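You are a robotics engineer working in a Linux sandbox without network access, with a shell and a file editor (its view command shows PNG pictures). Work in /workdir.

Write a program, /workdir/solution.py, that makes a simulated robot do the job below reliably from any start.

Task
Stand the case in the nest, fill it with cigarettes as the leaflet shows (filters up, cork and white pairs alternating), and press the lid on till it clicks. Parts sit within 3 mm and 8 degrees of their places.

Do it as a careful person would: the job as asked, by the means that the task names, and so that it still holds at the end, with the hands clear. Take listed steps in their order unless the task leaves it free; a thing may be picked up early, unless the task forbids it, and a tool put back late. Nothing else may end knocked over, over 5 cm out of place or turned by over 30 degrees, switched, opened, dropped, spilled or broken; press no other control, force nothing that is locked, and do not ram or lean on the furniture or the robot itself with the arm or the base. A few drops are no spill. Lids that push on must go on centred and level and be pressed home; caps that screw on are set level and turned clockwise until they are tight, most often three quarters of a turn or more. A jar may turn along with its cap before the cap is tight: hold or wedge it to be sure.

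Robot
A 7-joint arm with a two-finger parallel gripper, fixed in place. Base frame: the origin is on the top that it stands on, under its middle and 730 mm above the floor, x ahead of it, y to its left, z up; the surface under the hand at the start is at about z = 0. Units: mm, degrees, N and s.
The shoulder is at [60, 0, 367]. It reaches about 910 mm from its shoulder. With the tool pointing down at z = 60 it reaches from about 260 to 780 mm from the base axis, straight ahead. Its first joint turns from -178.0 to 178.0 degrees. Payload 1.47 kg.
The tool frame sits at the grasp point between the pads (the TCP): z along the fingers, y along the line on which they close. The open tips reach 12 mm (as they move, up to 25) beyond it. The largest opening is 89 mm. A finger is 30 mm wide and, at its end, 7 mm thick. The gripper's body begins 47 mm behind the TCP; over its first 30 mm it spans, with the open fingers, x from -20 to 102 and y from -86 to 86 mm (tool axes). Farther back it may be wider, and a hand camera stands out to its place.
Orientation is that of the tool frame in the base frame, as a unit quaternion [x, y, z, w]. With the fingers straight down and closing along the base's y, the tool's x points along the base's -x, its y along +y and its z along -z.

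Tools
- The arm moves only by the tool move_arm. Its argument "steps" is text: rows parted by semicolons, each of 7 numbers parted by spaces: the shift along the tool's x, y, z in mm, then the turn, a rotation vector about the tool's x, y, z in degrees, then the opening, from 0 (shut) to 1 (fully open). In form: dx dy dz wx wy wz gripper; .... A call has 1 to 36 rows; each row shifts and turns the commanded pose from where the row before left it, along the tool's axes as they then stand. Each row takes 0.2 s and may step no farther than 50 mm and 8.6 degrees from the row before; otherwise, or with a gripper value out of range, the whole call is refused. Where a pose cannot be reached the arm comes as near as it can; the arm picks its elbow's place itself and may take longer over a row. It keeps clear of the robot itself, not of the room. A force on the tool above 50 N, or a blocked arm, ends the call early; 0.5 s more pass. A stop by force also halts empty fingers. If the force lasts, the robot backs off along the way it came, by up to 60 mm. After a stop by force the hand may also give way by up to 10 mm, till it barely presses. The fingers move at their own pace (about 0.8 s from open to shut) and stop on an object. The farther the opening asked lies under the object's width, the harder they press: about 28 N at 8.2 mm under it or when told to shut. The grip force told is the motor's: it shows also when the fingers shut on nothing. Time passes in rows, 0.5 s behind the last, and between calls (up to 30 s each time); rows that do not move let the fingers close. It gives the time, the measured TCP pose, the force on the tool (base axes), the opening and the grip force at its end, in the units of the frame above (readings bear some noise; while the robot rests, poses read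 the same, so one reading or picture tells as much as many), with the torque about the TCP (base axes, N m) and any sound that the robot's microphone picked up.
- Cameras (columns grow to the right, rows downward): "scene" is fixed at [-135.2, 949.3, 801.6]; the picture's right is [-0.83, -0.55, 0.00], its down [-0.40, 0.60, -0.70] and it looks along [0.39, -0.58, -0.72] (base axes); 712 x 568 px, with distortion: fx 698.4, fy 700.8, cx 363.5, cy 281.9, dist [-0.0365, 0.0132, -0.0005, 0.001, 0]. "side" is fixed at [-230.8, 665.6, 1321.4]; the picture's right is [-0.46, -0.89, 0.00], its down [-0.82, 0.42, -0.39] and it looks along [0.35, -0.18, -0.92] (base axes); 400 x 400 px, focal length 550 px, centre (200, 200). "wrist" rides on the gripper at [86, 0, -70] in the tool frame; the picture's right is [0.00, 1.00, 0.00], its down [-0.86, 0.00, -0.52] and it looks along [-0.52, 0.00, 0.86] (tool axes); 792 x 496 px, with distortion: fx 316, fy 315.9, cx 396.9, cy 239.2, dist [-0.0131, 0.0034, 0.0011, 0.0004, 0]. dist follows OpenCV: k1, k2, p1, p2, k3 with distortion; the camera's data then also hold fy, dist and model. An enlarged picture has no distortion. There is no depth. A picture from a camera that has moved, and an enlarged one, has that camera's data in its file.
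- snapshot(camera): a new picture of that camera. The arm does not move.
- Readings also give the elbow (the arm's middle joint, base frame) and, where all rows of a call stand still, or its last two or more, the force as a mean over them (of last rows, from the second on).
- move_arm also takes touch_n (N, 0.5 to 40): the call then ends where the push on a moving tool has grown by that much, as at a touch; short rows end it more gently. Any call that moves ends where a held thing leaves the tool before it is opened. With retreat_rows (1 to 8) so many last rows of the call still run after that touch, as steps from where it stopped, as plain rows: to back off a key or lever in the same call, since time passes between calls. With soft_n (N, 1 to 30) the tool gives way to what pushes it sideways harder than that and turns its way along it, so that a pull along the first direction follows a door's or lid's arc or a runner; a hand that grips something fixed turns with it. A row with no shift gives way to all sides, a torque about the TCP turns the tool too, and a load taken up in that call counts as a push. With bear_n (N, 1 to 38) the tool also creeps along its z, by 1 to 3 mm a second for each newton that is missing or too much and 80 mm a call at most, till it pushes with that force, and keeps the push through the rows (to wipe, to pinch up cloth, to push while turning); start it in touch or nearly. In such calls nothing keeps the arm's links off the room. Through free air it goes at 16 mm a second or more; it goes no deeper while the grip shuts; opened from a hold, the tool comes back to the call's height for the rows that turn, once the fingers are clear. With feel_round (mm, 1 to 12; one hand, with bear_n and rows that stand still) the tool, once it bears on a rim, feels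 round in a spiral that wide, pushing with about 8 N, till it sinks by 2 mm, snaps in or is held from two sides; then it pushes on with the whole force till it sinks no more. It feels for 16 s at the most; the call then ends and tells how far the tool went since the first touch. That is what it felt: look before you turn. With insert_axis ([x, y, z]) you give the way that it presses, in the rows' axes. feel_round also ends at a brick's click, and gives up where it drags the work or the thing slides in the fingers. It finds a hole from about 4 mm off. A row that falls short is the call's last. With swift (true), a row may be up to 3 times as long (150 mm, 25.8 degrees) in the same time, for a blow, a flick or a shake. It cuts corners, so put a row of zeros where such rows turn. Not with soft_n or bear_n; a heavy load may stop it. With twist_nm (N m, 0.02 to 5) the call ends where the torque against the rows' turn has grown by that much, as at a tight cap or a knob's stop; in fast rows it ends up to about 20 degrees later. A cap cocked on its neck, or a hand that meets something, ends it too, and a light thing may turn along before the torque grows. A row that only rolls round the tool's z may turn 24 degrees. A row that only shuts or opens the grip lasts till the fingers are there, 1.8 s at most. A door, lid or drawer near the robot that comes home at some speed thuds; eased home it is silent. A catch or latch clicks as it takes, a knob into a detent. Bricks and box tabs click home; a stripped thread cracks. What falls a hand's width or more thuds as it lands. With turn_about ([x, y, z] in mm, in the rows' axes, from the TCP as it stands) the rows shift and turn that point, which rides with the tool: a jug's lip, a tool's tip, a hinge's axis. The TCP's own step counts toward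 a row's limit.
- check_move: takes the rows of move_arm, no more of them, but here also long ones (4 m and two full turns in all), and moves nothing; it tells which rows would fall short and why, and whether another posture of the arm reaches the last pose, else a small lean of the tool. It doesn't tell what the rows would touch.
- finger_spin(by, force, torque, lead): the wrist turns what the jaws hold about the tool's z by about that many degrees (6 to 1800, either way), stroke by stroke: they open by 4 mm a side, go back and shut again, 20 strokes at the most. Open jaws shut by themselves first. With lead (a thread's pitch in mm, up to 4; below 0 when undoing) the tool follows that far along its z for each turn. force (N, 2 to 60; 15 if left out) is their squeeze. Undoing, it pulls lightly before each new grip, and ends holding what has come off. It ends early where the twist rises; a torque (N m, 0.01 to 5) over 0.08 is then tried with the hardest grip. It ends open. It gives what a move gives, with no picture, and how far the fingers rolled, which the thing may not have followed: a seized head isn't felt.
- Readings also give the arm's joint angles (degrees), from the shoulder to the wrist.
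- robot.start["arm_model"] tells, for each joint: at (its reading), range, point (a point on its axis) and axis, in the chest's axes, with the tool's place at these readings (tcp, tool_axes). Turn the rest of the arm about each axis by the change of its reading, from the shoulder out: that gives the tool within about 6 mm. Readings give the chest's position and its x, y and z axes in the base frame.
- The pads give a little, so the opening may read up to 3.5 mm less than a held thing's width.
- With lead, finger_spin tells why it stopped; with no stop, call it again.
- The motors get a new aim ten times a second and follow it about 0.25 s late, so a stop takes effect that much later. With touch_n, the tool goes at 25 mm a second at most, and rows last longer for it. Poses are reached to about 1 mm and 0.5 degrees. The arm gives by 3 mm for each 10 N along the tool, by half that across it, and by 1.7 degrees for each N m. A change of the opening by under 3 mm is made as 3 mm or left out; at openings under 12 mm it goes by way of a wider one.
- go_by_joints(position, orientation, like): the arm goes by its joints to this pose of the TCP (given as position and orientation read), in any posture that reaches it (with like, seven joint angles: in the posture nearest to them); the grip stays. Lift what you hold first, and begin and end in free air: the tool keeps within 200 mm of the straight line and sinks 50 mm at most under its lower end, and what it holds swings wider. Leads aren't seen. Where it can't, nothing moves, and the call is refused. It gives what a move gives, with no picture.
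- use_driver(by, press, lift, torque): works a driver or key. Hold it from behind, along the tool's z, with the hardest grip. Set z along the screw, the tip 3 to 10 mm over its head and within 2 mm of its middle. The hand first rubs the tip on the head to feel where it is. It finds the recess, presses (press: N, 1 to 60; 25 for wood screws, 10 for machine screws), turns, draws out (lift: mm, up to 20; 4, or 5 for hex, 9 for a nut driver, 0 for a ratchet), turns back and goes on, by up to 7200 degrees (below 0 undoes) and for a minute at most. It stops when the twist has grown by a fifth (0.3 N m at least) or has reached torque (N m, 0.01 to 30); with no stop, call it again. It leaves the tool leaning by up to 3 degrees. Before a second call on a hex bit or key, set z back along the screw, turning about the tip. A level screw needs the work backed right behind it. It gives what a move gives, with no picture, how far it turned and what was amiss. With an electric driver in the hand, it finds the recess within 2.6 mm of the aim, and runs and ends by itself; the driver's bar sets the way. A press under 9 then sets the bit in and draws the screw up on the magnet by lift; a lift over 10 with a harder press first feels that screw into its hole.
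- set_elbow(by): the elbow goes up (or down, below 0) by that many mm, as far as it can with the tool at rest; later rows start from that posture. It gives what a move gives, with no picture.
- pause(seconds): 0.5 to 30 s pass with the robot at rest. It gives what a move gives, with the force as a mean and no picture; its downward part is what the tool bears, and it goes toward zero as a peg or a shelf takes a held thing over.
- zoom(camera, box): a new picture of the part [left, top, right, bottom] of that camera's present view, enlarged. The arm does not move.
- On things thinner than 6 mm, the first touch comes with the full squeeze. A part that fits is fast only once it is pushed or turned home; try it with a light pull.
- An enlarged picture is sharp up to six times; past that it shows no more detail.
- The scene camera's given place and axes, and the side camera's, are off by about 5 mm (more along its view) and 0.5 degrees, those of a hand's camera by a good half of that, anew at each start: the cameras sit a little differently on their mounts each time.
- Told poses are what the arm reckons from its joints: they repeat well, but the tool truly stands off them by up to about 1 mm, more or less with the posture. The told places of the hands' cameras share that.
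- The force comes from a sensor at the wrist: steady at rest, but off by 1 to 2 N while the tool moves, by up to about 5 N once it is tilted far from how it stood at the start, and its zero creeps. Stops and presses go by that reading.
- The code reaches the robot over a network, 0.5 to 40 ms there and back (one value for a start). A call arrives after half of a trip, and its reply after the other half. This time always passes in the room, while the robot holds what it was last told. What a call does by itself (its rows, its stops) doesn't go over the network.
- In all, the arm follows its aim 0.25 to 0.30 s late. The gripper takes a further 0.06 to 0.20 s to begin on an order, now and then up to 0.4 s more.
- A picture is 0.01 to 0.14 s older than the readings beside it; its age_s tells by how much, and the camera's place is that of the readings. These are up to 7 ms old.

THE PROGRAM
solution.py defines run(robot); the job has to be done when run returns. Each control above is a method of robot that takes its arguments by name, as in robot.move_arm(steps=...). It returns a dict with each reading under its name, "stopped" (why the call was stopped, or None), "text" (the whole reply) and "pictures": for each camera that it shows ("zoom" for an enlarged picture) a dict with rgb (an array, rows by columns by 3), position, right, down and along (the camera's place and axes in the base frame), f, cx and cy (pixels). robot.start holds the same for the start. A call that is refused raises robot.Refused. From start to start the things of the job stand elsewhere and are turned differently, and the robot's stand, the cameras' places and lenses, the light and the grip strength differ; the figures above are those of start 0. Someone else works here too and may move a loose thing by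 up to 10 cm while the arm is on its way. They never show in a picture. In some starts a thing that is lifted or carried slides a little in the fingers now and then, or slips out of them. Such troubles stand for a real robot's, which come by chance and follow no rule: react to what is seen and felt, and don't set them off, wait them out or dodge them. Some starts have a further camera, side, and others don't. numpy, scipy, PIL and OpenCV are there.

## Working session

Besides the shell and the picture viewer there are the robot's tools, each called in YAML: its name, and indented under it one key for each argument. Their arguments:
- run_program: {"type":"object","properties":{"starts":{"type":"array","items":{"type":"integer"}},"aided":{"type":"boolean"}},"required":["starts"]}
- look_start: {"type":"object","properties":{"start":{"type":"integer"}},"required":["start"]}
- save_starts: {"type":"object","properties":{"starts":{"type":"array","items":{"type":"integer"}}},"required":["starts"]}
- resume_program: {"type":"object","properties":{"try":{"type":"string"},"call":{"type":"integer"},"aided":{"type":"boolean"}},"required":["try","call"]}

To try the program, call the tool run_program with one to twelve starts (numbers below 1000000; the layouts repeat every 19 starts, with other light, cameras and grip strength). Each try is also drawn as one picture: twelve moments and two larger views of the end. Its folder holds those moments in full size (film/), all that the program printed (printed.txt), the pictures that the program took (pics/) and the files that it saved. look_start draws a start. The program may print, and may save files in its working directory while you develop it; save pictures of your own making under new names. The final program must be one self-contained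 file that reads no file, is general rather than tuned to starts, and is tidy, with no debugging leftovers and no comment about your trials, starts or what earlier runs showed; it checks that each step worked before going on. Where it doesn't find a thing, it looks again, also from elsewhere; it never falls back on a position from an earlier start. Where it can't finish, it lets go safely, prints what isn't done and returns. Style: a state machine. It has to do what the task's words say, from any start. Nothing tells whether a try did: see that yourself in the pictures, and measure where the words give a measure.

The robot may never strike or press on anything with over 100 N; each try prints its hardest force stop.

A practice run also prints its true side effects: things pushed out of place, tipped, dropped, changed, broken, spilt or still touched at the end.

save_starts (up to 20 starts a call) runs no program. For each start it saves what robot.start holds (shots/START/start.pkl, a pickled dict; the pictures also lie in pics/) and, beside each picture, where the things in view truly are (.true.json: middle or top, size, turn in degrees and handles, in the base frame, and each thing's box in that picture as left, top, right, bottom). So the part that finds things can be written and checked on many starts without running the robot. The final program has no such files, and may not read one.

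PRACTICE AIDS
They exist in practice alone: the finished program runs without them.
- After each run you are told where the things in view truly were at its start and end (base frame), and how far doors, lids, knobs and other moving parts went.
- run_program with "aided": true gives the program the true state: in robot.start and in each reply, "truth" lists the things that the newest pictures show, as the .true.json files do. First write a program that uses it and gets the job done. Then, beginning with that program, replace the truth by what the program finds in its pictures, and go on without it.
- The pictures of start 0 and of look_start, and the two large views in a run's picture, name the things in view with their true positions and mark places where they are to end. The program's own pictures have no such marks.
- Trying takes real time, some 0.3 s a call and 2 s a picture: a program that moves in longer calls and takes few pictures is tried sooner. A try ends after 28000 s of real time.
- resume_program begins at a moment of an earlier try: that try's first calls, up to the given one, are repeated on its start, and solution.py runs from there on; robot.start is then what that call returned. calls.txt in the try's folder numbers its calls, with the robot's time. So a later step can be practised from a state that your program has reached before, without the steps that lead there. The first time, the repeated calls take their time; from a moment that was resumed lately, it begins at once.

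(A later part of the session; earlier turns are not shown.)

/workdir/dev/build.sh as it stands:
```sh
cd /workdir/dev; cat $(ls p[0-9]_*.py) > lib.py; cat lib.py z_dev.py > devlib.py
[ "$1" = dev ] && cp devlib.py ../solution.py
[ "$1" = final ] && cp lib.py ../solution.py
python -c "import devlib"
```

```bash
cd /workdir/dev && sed -n 1,300p p4_vision.py
```

```text
# ---------------------------------------------------------------- seeing

# Doubts: how far a pose may be off, in shifts along x, y, z and in turns about them.
ON_THE_TABLE = (5, 5, 0.2, 0.1, 0.1, 3)
IN_PLACE = (1.5, 1.5, 0.4, 0, 0, 1)
IN_THE_RACK = (2, 2, 0.3, 0.3, 0.3, 0)
IN_A_CELL = (1, 1, 2, 0.7, 0.7, 0)
IN_THE_FINGERS = (2.5, 0.4, 3, 0.4, 5, 0.4)
JUST_SEEN = (1.5, 1.5, 0.8, 0.6, 0.6, 1)
FREE = (5, 5, 5, 8, 8, 8)
FIXED = (0,) * 6
WOBBLE = 0.5


def ramp(values, zero, one):
    return np.clip((values - zero) / (one - zero), 0, 1)


def log_colours(rgb):
    """Per pixel: redness, blueness and brightness, on a logarithmic scale."""
    red, green, blue = cv2.split(np.log(cv2.GaussianBlur(rgb.astype(np.float32), (0, 0), 0.8) + 2))
    return np.dstack([red - green, blue - green, green])


def table_colour(views):
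    """The colour of the green table top as one camera shows it; all paints are judged against it."""
    colours = np.vstack([log_colours(view.rgb)[::4, ::4].reshape(-1, 3) for view in views])
    colours = colours[colours[:, 2] > 3.8]
    greenness = colours[:, 0] + colours[:, 1]
    green = colours[greenness < np.percentile(greenness, 12) + 0.08]
    return np.median(green[green[:, 0] < np.percentile(green[:, 0], 25) + 0.1], axis=0)


class Camera:
    """What has been learnt about a camera: its colour cast, and how far it sits off its told place."""

    def __init__(self):
        self.table = np.array([-0.2, -0.13, 4.8])
        self.offset = np.eye(4)
        self.doubt = (4, 4, 7, 0.5, 0.5, 0.5)


class View:
    """One picture, free of distortion, with the blocks that stand in front of the things in it."""

    def __init__(self, picture, camera, blinds=()):
        self.camera, self.blinds = camera, list(blinds)
        axes = np.array([picture["right"], picture["down"], picture["along"]]).T
        self.told = pose(Rotation.from_matrix(axes).as_matrix(), picture["position"])
        self.focal, self.centre = picture["f"], np.array([picture["cx"], picture["cy"]])
        self.rgb = picture["rgb"]
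        if picture.get("dist") is not None:
            def lens(fy):
                return np.array([[self.focal, 0, self.centre[0]], [0, fy, self.centre[1]], [0, 0, 1]])
            distortion = np.array(picture["dist"], float)
            self.rgb = cv2.undistort(self.rgb, lens(picture["fy"]), distortion, None, lens(self.focal))
        self.size = np.array(self.rgb.shape[1::-1])
        self.paints = {}

    def smooth(self):
        return np.sqrt(cv2.GaussianBlur(self.rgb.astype(np.float32), (0, 0), 0.9))

    def known(self):
        """A mask of the pixels that tell something about the things."""
        known = ~self.cover(self.blinds)
        known[[0, -1]] = known[:, [0, -1]] = False
        return known

    @property
    def frame(self):
        return self.told @ self.camera.offset

    def project(self, points, frame=None):
        return self.pixels(carry(inverse(self.frame if frame is None else frame), points))

    def shows(self, points, margin=3, blinds=()):
        pixels = self.project(points)
        seen = ((pixels > margin) & (pixels < self.size - margin)).all(-1)
        for box in [*self.blinds, *blinds]:
            seen &= ~box.hides(self.frame[:3, 3], points)
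        return seen

    def cover(self, boxes):
        """A mask of the pixels that the blocks take up."""
        mask = np.zeros(self.rgb.shape[:2], np.uint8)
        for box in boxes:
            skin = box.skin(box.half.max() / 3)
            skin = skin[carry(inverse(self.frame), skin)[:, 2] > 15]
            if len(skin):
                cv2.fillConvexPoly(mask, cv2.convexHull(self.project(skin).round().astype(np.int32)), 1)
        return mask > 0

    def without(self, boxes):
        """The same view with more blocks blanked out."""
        view = copy.copy(self)
        view.blinds, view.known = self.blinds + boxes, self.known & ~self.cover(boxes)
        return view

    def scale(self, point):
        """How many pixels a mm takes up at the point."""
        return self.focal / np.linalg.norm(point - self.frame[:3, 3])

    def index_of(self, pixels):
        spots = np.clip(pixels + 0.5, 0, self.size - 1).astype(np.intp)
        return spots[..., 1] * self.size[0] + spots[..., 0]

    def edge_field(self, blur):
        """For each pixel, a vector as long as the edge there is clear, at twice the angle of its normal."""
        across, down = (cv2.Sobel(self.smooth, cv2.CV_32F, *order, scale=1 / 8) for order in ((1, 0), (0, 1)))
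        field = np.dstack([(across ** 2 - down ** 2).sum(-1), 2 * (across * down).sum(-1)])
        field *= (self.known / (np.linalg.norm(field, axis=-1) + 0.03))[..., None]
        return cv2.GaussianBlur(field, (0, 0), blur).reshape(-1, 2)

    def look_up(self, paint, pixels):
        if not self.paints:
            width = CIGARETTE_WIDTH * self.focal * max(0.3, -self.told[2, 2]) / self.told[2, 3]
            colours = log_colours(self.rgb) - self.camera.table - (0.2, 0.13, 0)
            # Where the picture is blown out it has lost its colour cast.
            colours[..., :2] *= ramp(self.rgb.min(-1, keepdims=True).astype(np.float32), 232, 212)
            for name, value in paint_maps(colours, width).items():
                self.paints[name] = np.int8(np.round(80 * np.clip(value, -1.5, 1.5)))
        index = self.index_of(pixels)
        return self.paints[paint].take(index) / np.float32(80), self.known.take(index)

    def sample(self, paint, pixels):
        """For each pixel, from -1 to 1: how much it speaks for that paint; 0 where nothing can be told."""
        evidence, known = self.look_up(paint, pixels)
        return evidence * known

    def pixels(self, points):
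        """Where points that are given in the camera's own frame show."""
        return points[..., :2] / np.maximum(points[..., 2:], 1) * self.focal + self.centre


def paint_maps(colours, width):
    """The evidence for each paint, from colours in which white paper has no redness and no blueness.

    width is that of a cigarette on the table, in pixels."""
    red, blue, light = cv2.split(colours.astype(np.float32))
    neutral = ramp(np.hypot(red, blue - 0.02), 0.15, 0.09)
    table = ramp(np.hypot(red + 0.2, (blue + 0.13) * 1.1), 0.16, 0.09)
    paper = neutral * ramp(light, 0.1, 0.35)
    grey = ramp(np.hypot(red + 0.01, blue - 0.05), 0.13, 0.08) * ramp(light, -1.4, -0.9) * ramp(light, 0.75, 0.5)
    warm = ramp(blue, -0.12, -0.2) * ramp(red, -0.06, 0.02)
    gold = warm * ramp(red + 0.42 * blue, 0.02, -0.02) * ramp(blue, -0.2, -0.28)
    cork = ramp(red, 0.27, 0.36) * ramp(blue, -0.35, -0.5) * (1 - gold)
    wood = warm * ramp(red, 0.08, 0.14) * (1 - gold) * (1 - cork)
    bluish = ramp(blue, 0.08, 0.17) * ramp(red, 0.0, -0.06)
    cloth = bluish * ramp(blue + 1.2 * red, 0.03, -0.03) * ramp(blue, 0.47, 0.38) * ramp(light, -0.75, -0.45)
    navy = bluish * (1 - cloth)
    sheen = ramp(blue, -0.16, -0.06) * (1 - table) * (1 - cloth)
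    dark = ramp(light, -0.9, -1.4)
    stick = neutral * ramp(light, -0.35, -0.05)
    whiteness = light + np.minimum(np.minimum(red, blue), 0)
    ridge = cv2.morphologyEx(whiteness, cv2.MORPH_TOPHAT, np.ones((int(2.5 * width) | 1,) * 2))
    return {"whiteness": whiteness, "redness": 2 * np.maximum(red, 0.12), "blueness": 2 * blue,
            "streak": stick * ramp(ridge, 0.15, 0.4),
            "table": 2 * table - 1 + dark * (1 - table), "wood": 2 * wood - 1,
            "grey": 2 * grey - 1, "paper": 2 * stick - 1, "not paper": 1 - 2 * paper,
            "gold": 3 * gold - 1.5 + 0.7 * wood, "cork": 2 * cork - 1 + 0.6 * wood,
            "paper stick": stick, "cork stick": cork,
            "blue": np.maximum(2 * navy + 0.6 * cloth, np.maximum(1.3 * sheen, 0.9 * dark)) - 1,
            "navy or gold": 2 * np.maximum(navy, gold) - 1,
            "hollow": np.maximum(2 * navy, 1.3 * dark) - 1,
            "label": 2 * np.maximum(neutral, 0.45 * (1 - table)) - 1, "print": 2 * np.maximum(navy, 0.7 * sheen) - 1}


def paint_score(shape, frames, views):
    """For each pose: the area over which the views show the shape's paints, less that where they don't."""
    frames = np.asarray(frames, np.float32)
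    total = np.zeros(len(frames))
    for view in views:
        seen = inverse(view.frame).astype(np.float32) @ frames
        axes, place = seen[:, :3, :3].transpose(0, 2, 1), seen[:, None, :3, 3]
        for paint, patches in shape.patches.items():
            patches = np.asarray(patches, np.float32)
            points = patches[:, :3] @ axes + place
            area = -np.einsum("npk,npk->np", patches[:, 3:] @ axes, points) / np.linalg.norm(points, axis=-1)
            total += (np.maximum(area, 0) * view.sample(paint, view.pixels(points))).sum(1)
    return total / len(views)


def paint_match(shape, frame, views, others=()):
    """The share of the shape, as the views would show it, that has the right paint: from -1 to 1."""
    score = area = 0.0
    for view, (paint, patches) in itertools.product(views, shape.patches.items()):
        patches = np.array(patches)
        points = carry(frame, patches[:, :3])
        rays = view.frame[:3, 3] - points
        facing = (patches[:, 3:] @ frame[:3, :3].T * rays).sum(1) / np.linalg.norm(rays, axis=1)
        weights = np.maximum(facing, 0) * view.shows(points, blinds=others)
        score, area = score + weights @ view.sample(paint, view.project(points)), area + weights.sum()
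    return score / max(area, 300.0)


STATIONS = np.r_[0, np.arange(2.5, CIGARETTE_LENGTH, 5), CIGARETTE_LENGTH].astype(np.float32)
STATION_WEIGHTS = np.r_[4, np.ones(len(STATIONS) - 2), 4]


def stick_evidence(shape, frames, view):
    """For each pose of a cigarette and each station along it: how well it stands out from what is beside it."""
    def stands_out(paint, inner, outer):
        (a, a_known), (b, b_known) = view.look_up(paint, view.pixels(inner)), view.look_up(paint, view.pixels(outer))
        return np.clip((a - b) / 0.3, -0.5, 1) * a_known * b_known

    def flanks(paint, points):
        wide = [stands_out(paint, points, points + side * 9 * across) for side in (-1, 1)]
        snug = [stands_out(paint, points + side * 2.2 * across, points + side * 6 * across) for side in (-1, 1)]
        return (np.minimum(*wide) + np.minimum(*snug)) / 2

    seen = (inverse(view.frame) @ frames).astype(np.float32)
    axis = seen[:, None, :3, 2]
    points = seen[:, None, :3, 3] + STATIONS[:, None] * axis
    ray = points[:, 10:11] / np.linalg.norm(points[:, 10:11], axis=-1, keepdims=True)
    across = np.cross(axis, ray)
    across /= np.linalg.norm(across, axis=-1, keepdims=True) + 1e-6
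    outward = np.cross(ray, across) * np.float32([[-1], [1]])
    ends = points[:, [0, -1]] + outward * np.abs((axis * ray).sum(-1, keepdims=True)) * CIGARETTE_WIDTH / 2
    tips = stands_out("whiteness", ends - 2.5 * outward, ends + 2.5 * outward)
    joint = np.searchsorted(STATIONS, CIGARETTE_LENGTH - FILTER_LENGTH)
    filter_paint = "redness" if shape.kind == "cork" else "whiteness"
    if shape.kind == "cork":
        tips[:, 1] = np.maximum(tips[:, 1], stands_out(filter_paint, ends - 1.2 * outward, ends + 2.5 * outward)[:, 1])
    sides = flanks("whiteness", points[:, 1:joint]), flanks(filter_paint, points[:, joint:-1])
    return np.column_stack([tips[:, 0], *sides, tips[:, 1]])


def score(shape, frames, views):
    """For each pose: how much the views speak for it."""
    if isinstance(shape, Cigarette):
        return np.mean([stick_evidence(shape, frames, view) @ STATION_WEIGHTS for view in views], axis=0)
    return paint_score(shape, frames, views)


def match(shape, frame, views, others=()):
    """From -1 to 1: how well the part of the shape that the views would show agrees with them."""
    if not isinstance(shape, Cigarette):
        return paint_match(shape, frame, views, others)
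    weights = [STATION_WEIGHTS * view.shows(carry(frame, STATIONS[:, None] * UP), blinds=others) for view in views]
    evidence = [stick_evidence(shape, frame[None], view)[0] for view in views]
    return np.sum(np.multiply(weights, evidence)) / max(np.sum(weights), 6)


def varied(frame, about, steps):
    """The poses that frame takes when about, which carries it, is nudged by each of the steps."""
    moves = np.tile(np.eye(4), (len(steps), 1, 1))
    moves[:, :3, :3], moves[:, :3, 3] = Rotation.from_rotvec(steps[:, 3:], degrees=True).as_matrix(), steps[:, :3]
    return about @ moves @ (inverse(about) @ frame)


def polish(shape, frame, judge, spread, floors=None, about=None, rounds=9, count=90):
    """Improve a pose by trying others round it; judge scores a list of poses. Gives the pose and its score.

    spread is a doubt as for fit_edges. With floors (lowest, highest), the lowest corner is kept between them."""
    def tried(steps):
        frames = varied(frame, about, steps)
        if floors:
            lowest = (frames[:, 2, :3] @ shape.corners.T).min(1) + frames[:, 2, 3]
            frames[:, 2, 3] += np.clip(lowest, *floors) - lowest
        return frames

    about = pose(place=shape.centre(frame)) if about is None else about
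    random = np.random.default_rng(0)
    middle, spread = np.zeros(6), np.array(spread, float)
    for _ in range(rounds):
        steps = middle + random.normal(size=(count, 6)) * spread * (np.arange(count) > 0)[:, None]
        best = steps[np.argsort(-judge(tried(steps)))[:count // 8]]
        middle, spread = best.mean(0), 0.55 * spread + 0.36 * np.sqrt(((best - middle) ** 2).mean(0))
    return tried(middle[None])[0], judge(tried(middle[None]))[0]


def judge_of(shape, views):
    return lambda frames: score(shape, frames, views)


def likely_places(views, paint, height, size, area, count, blinds=()):
    """The spots on the table where most of a paint is seen at that height; area is (x, y, reach)."""
    ticks = np.arange(-area[2], area[2] + 1, 5.0)
    grid = np.stack(np.meshgrid(ticks + area[0], ticks + area[1], [height], indexing="ij"), -1)[:, :, 0]
    evidence = witnesses = 0
    for view in views:
        shown = view.shows(grid, blinds=blinds)
        evidence = evidence + shown * np.maximum(view.sample(paint, view.project(grid)), -0.3)
        witnesses = witnesses + shown
    window = (int(size / 5) | 1,) * 2
    seen = cv2.blur(np.maximum(evidence, 0) / (witnesses + 1), window)
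    contrast = seen - 0.5 * cv2.blur(seen, (2 * window[0] + 1,) * 2)
    contrast[(np.hypot(grid[..., 0], grid[..., 1]) > 1000) | (ROBOT_STAND[0].distance(grid * (1, 1, 0) + UP) < 0)] = 0
    places = []
    while len(places) < count and contrast.max() > 0.004:
        places.append(grid[np.unravel_index(contrast.argmax(), contrast.shape)][:2])
        contrast[np.linalg.norm(grid[..., :2] - places[-1], axis=-1) < 0.7 * size] = 0
    return places


def search(shape, views, places, stride, floors=(0, 0), rests=None, keep=4):
    """Poses of the shape near the places that fit the paints, best first, each with its score."""
    loose = floors[1] > floors[0]
```

```bash
cd /workdir/dev && sed -n 301,600p p4_vision.py
```

```text
    shifts = stride * np.array(list(itertools.product((-1, 0, 1), (-1, 0, 1), (0,))))
    starts = []
    for place, rest in itertools.product(places, rests or shape.rests):
        turned = [shape.resting(rest, *place, yaw, np.mean(floors)) for yaw in range(0, 360, 15)]
        frames = [shifted(frame, shift) for frame in turned for shift in shifts]
        scores = paint_score(shape, frames, views).reshape(2, -1)
        starts += [(half.max(), frames[k * len(half) + half.argmax()]) for k, half in enumerate(scores)]
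    spread = np.array([0.7 * stride, 0.7 * stride, 4 * loose, 5 * loose, 5 * loose, 8])
    starts.sort(key=lambda start: -start[0])
    found = [polish(shape, frame, judge_of(shape, views), spread, floors) for _, frame in starts[:2 * keep]]
    return sorted(found, key=lambda result: -result[1])[:keep]


def search_stick(shape, views, place, scatter):
    """The pose of a cigarette that passes near the place and fits the views best, with its score.

    A crowd of guesses, each a middle and a way from there to the filter's end, is bred by differential evolution."""
    def scored(sticks):
        sticks[:, 3:] *= half / np.linalg.norm(sticks[:, 3:], axis=1, keepdims=True)
        sticks[:, 2] = np.maximum(sticks[:, 2], np.abs(sticks[:, 5]) + 2)
        frames = np.tile(np.eye(4), (len(sticks), 1, 1))
        frames[:, :3, 2], frames[:, :3, 3] = sticks[:, 3:] / half, sticks[:, :3] - sticks[:, 3:]
        return score(shape, frames, views)

    random, half, crowd = np.random.default_rng(0), CIGARETTE_LENGTH / 2, 120
    ways = Rotation.random(2500, random).apply(UP * half)
    ways[::2, 2] = 0
    middles = place + random.normal(0, scatter, ways.shape) + ways * random.uniform(-0.8, 0.8, (len(ways), 1))
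    sticks = np.c_[middles, ways]
    scores = scored(sticks)
    for _ in range(50):
        best = np.argsort(-scores)[:crowd]
        sticks, scores = sticks[best], scores[best]
        leaders = sticks[random.integers(crowd // 5, size=crowd)]
        pull = leaders - sticks + random.permutation(sticks) - random.permutation(sticks)
        young = sticks + 0.6 * pull + random.normal(0, 0.4, sticks.shape)
        young[::8, 3:] *= -1
        rivals = scored(young)
        sticks[rivals > scores], scores = young[rivals > scores], np.maximum(scores, rivals)
    middle, way = np.split(sticks[scores.argmax()], 2)
    return pose(turn_onto(UP, way / half), middle - way), scores.max()


def visible_outline(shape, frame, view, others, rough, margin):
    """The points of the outline that the view shows, with their pixels and their normals in the picture."""
    eye = view.frame[:3, 3]
    own, directions = shape.outline(carry(inverse(frame), eye), rough)
    points = carry(frame, own)
    seen = view.shows(points, margin, others)
    for box in shape.solids(frame):
        seen &= ~box.hides(eye, points, slack=0.8)
    pixels = view.project(points)
    along = view.project(points + directions @ frame[:3, :3].T) - pixels
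    length = np.linalg.norm(along, axis=1, keepdims=True)
    seen &= length[:, 0] > 0.2 * view.scale(shape.centre(frame))
    return own[seen], pixels[seen], along[seen, ::-1] * (1, -1) / length[seen]


def edge_judge(shape, frame, views, others):
    """A judge of poses near frame: how much of their outline runs along edges in the views."""
    def judge(frames):
        total = np.zeros(len(frames))
        for view, own, facing, field in evidence:
            seen = (inverse(view.frame) @ frames).astype(np.float32)
            pixels = view.pixels(own @ seen[:, :3, :3].transpose(0, 2, 1) + seen[:, None, :3, 3])
            total += np.einsum("npk,pk->n", field[view.index_of(pixels)], facing)
        return total

    evidence = []
    for view in views:
        own, _, normals = visible_outline(shape, frame, view, others, False, 0)
        facing = np.c_[normals[:, 0] ** 2 - normals[:, 1] ** 2, 2 * normals.prod(1)]
        field = view.edge_field(0.6 * view.scale(shape.centre(frame)))
        evidence.append((view, np.float32(own), np.float32(facing), field))
    return judge


def match_edges(shape, frame, view, hunt, reach, others=()):
    """Pair the visible points of the shape's outline with edges in the picture.

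    The outline as a whole may lie up to hunt mm off, and each point up to reach mm more. Gives the points,
    their normals in the picture, the edges' places along these, and how many points were tried."""
    scale = view.scale(shape.centre(frame))
    hunt, reach = hunt * scale, max(2.0, reach * scale)
    own, pixels, normals = visible_outline(shape, frame, view, others, hunt > 0, reach + 4)
    if not len(own):
        return own, pixels, np.zeros(0), 0
    ticks, strengths, offsets = edge_profiles(view, pixels, normals, hunt + reach)
    expected = np.zeros(len(own))
    if hunt:
        nearby = cv2.dilate(strengths, np.ones((1, 2 * int(reach) + 1)))
        nearby = cv2.GaussianBlur(nearby, (4 * int(reach) + 1, 1), reach)
        shifts = np.array([shift for shift in itertools.product(np.linspace(-hunt, hunt, 21), repeat=2)
                           if np.hypot(*shift) <= hunt])
        columns = np.round((shifts @ normals.T - ticks[0]) * 2).astype(int)
        votes = nearby[np.arange(len(own)), columns].sum(1) * (1 - 0.15 * (shifts ** 2).sum(1) / hunt ** 2)
        expected = normals @ shifts[votes.argmax()]
    away = (ticks - expected[:, None]) / reach
    pull = strengths * np.exp(-away ** 2) * (np.abs(away) <= 1)
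    found = pull.max(1) > 0
    places = (pixels * normals).sum(1) + offsets[np.arange(len(own)), pull.argmax(1)]
    return own[found], normals[found], places[found], len(own)


def edge_profiles(view, pixels, normals, span):
    """Along each normal, in steps of half a pixel: the strength of any edge there, and its exact place."""
    ticks = np.arange(-np.ceil(span) - 2, np.ceil(span) + 2.1, 0.5)
    profile = 0
    for side in (-1.5, 0, 1.5):
        spots = (pixels + normals[:, ::-1] * (side, -side))[:, None] + normals[:, None] * ticks[:, None]
        profile = profile + cv2.remap(view.smooth, spots.astype(np.float32), None, cv2.INTER_LINEAR,
                                      borderMode=cv2.BORDER_REPLICATE) / 3
    slope, ticks = np.linalg.norm(profile[:, 3:] - profile[:, :-3], axis=-1), ticks[1:-4] + 0.75
    before, here, after = slope[:, :-2], slope[:, 1:-1], slope[:, 2:]
    peaks = (here > before) & (here >= after) & (here > 0.13)
    bend = np.minimum(before - 2 * here + after, -1e-6)
    return ticks, peaks * np.sqrt(np.minimum(here, 1.5)), ticks + 0.25 * (before - after) / bend


def edge_errors(frame, view, matches, offset):
    """In mm, how far each point of the outline lies from the edge that it was paired with."""
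    own, normals, places, _ = matches
    points, eye = carry(frame, own), view.told @ offset
    depth = np.linalg.norm(points - eye[:3, 3], axis=1)
    return ((view.project(points, eye) * normals).sum(1) - places) * depth / view.focal


def least_squares(errors, doubt, tolerances, start):
    """The step that makes the errors small, outliers aside, and stays within about doubt of zero."""
    step, free = start.copy(), doubt > 0
    for tolerance in tolerances:
        now = errors(step)
        jacobian = np.array([(errors(step + 0.01 * unit) - now) / 0.01 for unit in np.eye(len(step))[free]]).T
        weights = 0.1 / (1 + (now / tolerance) ** 2) ** 2 / tolerances[-1] ** 2
        normal = jacobian.T * weights @ jacobian + np.diag(doubt[free] ** -2)
        step[free] -= np.linalg.solve(normal, jacobian.T * weights @ now + step[free] / doubt[free] ** 2)
    return step


def fit_edges(shape, frame, views, doubt, hunt, others=(), about=None, camera=None, wobble=0):
    """Fit a pose that is up to hunt mm off to the edges in the views.

    doubt holds for shifts and turns of the frame about, by default upright at the shape's middle. With a camera,
    its offset is fitted too. Each view may be off by about wobble mm. Gives the pose and the share of the outline
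    that lies on edges; that tends to a half where hardly any of the outline shows."""
    about = pose(place=shape.centre(frame)) if about is None else about
    prior, mount = inverse(about) @ frame, camera and camera.offset
    doubt = np.r_[doubt, camera.doubt if camera else FIXED, np.full(3 * len(views), wobble)].astype(float)
    moved = np.zeros(len(doubt))

    def frames(step):
        common = nudged(about, step[:6]) @ prior
        return [shifted(common, shift) for shift in step[12:].reshape(-1, 3)]

    def errors(step):
        offsets = [nudged(mount, step[6:12]) if view.camera is camera else view.camera.offset for view in views]
        return np.concatenate([edge_errors(*seen) for seen in zip(frames(step), views, matches, offsets)])

    rounds = (1, 0.8 + hunt / 4), (0.6, 0.8 + hunt / 6), (0.3, 0.8 + hunt / 12), (0, 0.8), (0, 0.55), (0, 0.45)
    for share, reach in rounds:
        matches = [match_edges(shape, guess, view, hunt * share, reach, others)
                   for guess, view in zip(frames(moved), views)]
        moved = least_squares(errors, doubt, reach * 0.45 + hunt * share * np.array([1, 0.2, 0]), moved)
        if camera:
            camera.offset = nudged(mount, moved[6:12])
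    good, tried = (np.abs(errors(moved)) < 0.35).sum(), sum(count for *_, count in matches)
    return nudged(about, moved[:6]) @ prior, (good + max(0, 20 - tried) / 2) / max(20, tried)


def filter_end(frame, views, others):
    """From -1 to 1: whether the end of a cigarette's filter is white, as it has to be; 0 if no view shows it."""
    spots = carry(frame, [UP * CIGARETTE_LENGTH + level(angle) * 1.2 for angle in range(0, 360, 45)])
    rays = [view.frame[:3, 3] - spots[0] for view in views]
    evidence = [view.sample("paper", view.project(spots)).mean() for view, ray in zip(views, rays)
                if ray @ frame[:3, 2] > 0.35 * np.linalg.norm(ray) and view.shows(spots, blinds=others).all()]
    return max(evidence, default=0)


def merit(shape, fit, views, others):
    """How good a fit is, which is a pose and its share of good edges: 3 at the most."""
    return 2 * fit[1] + match(shape, fit[0], views, others)


def open_merit(shape, fit, views, others):
    """The merit of a fit for a thing that is out of the fingers' shade, where a filter's end has to show white."""
    flaw = min(0, filter_end(fit[0], views, others)) if isinstance(shape, Cigarette) else 0
    return merit(shape, fit, views, others) + flaw


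def refine(shape, frame, views, doubt, hunt, others, about=None, wobble=0):
    """Fit a pose to the edges: as it is, as the paints would have it, and from where edges beckon.

    Gives the best fit and its share of good edges, which is cut the more, the farther the fit lies beyond the doubt."""
    def fit_from(start, reach):
        fitted, share = fit_edges(shape, start, views, doubt, reach, others, about, wobble=wobble)
        move = inverse(about) @ fitted @ inverse(frame) @ about
        surprise = np.r_[move[:3, 3], turn_vector(move[:3, :3])] / np.maximum(doubt, 1)
        return fitted, share - 0.06 * np.log1p(surprise @ surprise)

    def shown(guess):
        return 1 + sum(len(visible_outline(shape, guess, view, others, False, 0)[0]) for view in views)

    def worth(fit):
        """A pose that hides much of the outline fits too easily."""
        return merit(shape, fit, views, others) + min(0, shown(fit[0]) / shown(frame) - 0.8)

    about = pose(place=shape.centre(frame)) if about is None else about
    painted = polish(shape, frame, judge_of(shape, views), 2 * np.array(doubt), about=about, count=160)[0]
    fits = [fit_from(start, hunt) for start in (frame, painted)]
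    fits += [fit_from(start, hunt / 4) for start in edge_starts(shape, frame, views, doubt, others, about)]
    return max(fits, key=worth)


def edge_starts(shape, frame, views, doubt, others, about, count=3):
    """A few poses round frame, unlike each other, whose outlines run along edges."""
    random, judge = np.random.default_rng(0), edge_judge(shape, frame, views, others)
    steps = random.normal(size=(3000, 6)) * doubt * random.uniform(0.8, 2.5, (3000, 1))
    for size in (0.25, 0.1):
        best = steps[np.argsort(-judge(varied(frame, about, steps)))[:40]]
        steps = np.repeat(best, 25, axis=0) + random.normal(size=(1000, 6)) * doubt * size
    frames = varied(frame, about, steps)
    corners = shape.corners @ frames[:, :3, :3].transpose(0, 2, 1) + frames[:, None, :3, 3]
    scores, starts = judge(frames), []
    while len(starts) < count and scores.max() > -np.inf:
        starts.append(frames[scores.argmax()])
        scores[np.linalg.norm(corners - corners[scores.argmax()], axis=-1).max(1) < 3] = -np.inf
    return starts


def fit_camera(shape, place, views):
    """Fit a thing on the table and the offset of the views' camera together. Gives the pose and its share."""
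    camera, fits = views[0].camera, []
    for depth in (0, -6, 6):
        camera.offset = pose(place=(0, 0, depth))
        frame = search(shape, views, [place], 6, keep=1)[0][0]
        for hunt in (8, 4):
            frame, share = fit_edges(shape, frame, views, ON_THE_TABLE, hunt, camera=camera, wobble=WOBBLE / 2)
        fits.append((frame, share, camera.offset))
    frame, share, camera.offset = max(fits, key=lambda fit: fit[1])
    return frame, share


def identify(shape, guess, views, others, admits, seats=()):
    """The pose of a case, lid or nest near the guess that fits close views best, with its share of good edges.

    admits tells whether a pose is possible at all."""
    doubt = FREE if isinstance(shape, Packet) else ON_THE_TABLE
    starts = [guess, *seats]
    for frame, _ in search(shape, views, [shape.centre(guess)[:2]], 7, shape.floors, keep=3):
        rest = max(shape.rests, key=lambda rest: abs(rest[2, :3] @ frame[2, :3]) + 0.1 * rest[2, 2] * frame[2, 2])
        flat = pose(turn_onto(frame[:3, :3] @ rest[2, :3] * np.sign(rest[2, :3] @ frame[2, :3]), UP) @ frame[:3, :3])
        flats = [shape.resting(flat, *shape.centre(frame)[:2], 0, floor) for floor in set(shape.floors)]
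        starts.append(frame)
        starts += [polish(shape, start, judge_of(shape, views), (3, 3, 0, 0, 0, 3), rounds=5)[0] for start in flats]
    starts = [fit_edges(shape, start, views, doubt, 5, others, wobble=WOBBLE)[0] for start in starts]
    fits = [fit_edges(shape, start, views, doubt, 2, others, wobble=WOBBLE) for start in starts]
    fits = [(frame, share * admits(frame)) for frame, share in fits]
    frame, share = max(fits, key=lambda fit: merit(shape, fit, views, others))
    if shape is LID:
        frame = max(frame, frame @ LID.upended, key=lambda way: way_up(way, views, others))
    return frame, share


def way_up(frame, views, others):
    """How much speaks for the lid being this way up: its print, and the inner rim in views that face its mouth."""
    rays = [carry(inverse(frame), view.frame[:3, 3]) - LID.middle for view in views]
    rims = [fit_edges(LID_MOUTH, frame, [view], FIXED, 0.8, others, wobble=WOBBLE)[1] - 0.28
            for view, ray in zip(views, rays) if ray[2] < -0.75 * np.linalg.norm(ray)]
    return match(LID, frame, views, others) + sum(rims) / len(views)


def ring_strength(frame, views, others):
    """How clearly the views show the gold ring that a white cigarette has where its filter begins."""
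    heights, total = np.arange(-10, 10, 0.2), 0.0
    for view in views:
        eye = carry(inverse(frame), view.frame[:3, 3])
        lines = [level(bearing(eye) + angle) * CIGARETTE_WIDTH / 2 for angle in (-30, -15, 0, 15, 30)]
        points = carry(frame, np.array(lines)[:, None] + UP * (CIGARETTE_LENGTH - FILTER_LENGTH + heights[:, None]))
        if view.shows(points[2], blinds=others).mean() > 0.7:
            blueness = view.sample("blueness", view.project(points)).mean(0)
            total += np.median(blueness) - blueness[np.abs(heights) < 4].min()
    return total


def identify_stick(shape, guess, views, others):
    """The pose of a cigarette near the guess that fits close views best, with its share of good edges."""
    frame, share = refine(shape, guess, views, (4, 4, 4, 6, 6, 6), 3, others, wobble=WOBBLE)
    if shape.kind == "white":
        frame = max(frame, frame @ shape.upended, key=lambda way: ring_strength(way, views, others) + 0.1 * way[2, 2])
    for floor in (0, BOARD_TOP):
        middle = np.r_[shape.centre(frame)[:2], floor + CIGARETTE_WIDTH / 2]
        if abs(tilt(frame) - 90) < 3.5 and abs(shape.centre(frame)[2] - middle[2]) < 3.5:
            axes = turn([0, 0, bearing(frame[:3, 2])]) @ turn([0, 90, 0])
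            lying = pose(axes, middle - axes @ shape.middle)
            frame = fit_edges(shape, lying, views, (2, 2, 0, 0, 0, 2), 2, others, wobble=WOBBLE)[0]
    return shape.squared(frame), share
```

```bash
cd /workdir/dev && sh build.sh final && cd .. && grep -c "DEV ONLY" solution.py; grep -n "open(\|pickle\|truth\|imwrite\|log(" solution.py | grep -v "np.log\|def open\|_open" | head; wc -l solution.py; awk 'length>120' solution.py | wc -l; md5sum solution.py; tail -4 solution.py
```

```text
0
2416 solution.py
0
25ddce03f00eac9b1e11455fef766497  solution.py


def run(robot):
    Job(robot).run()
```

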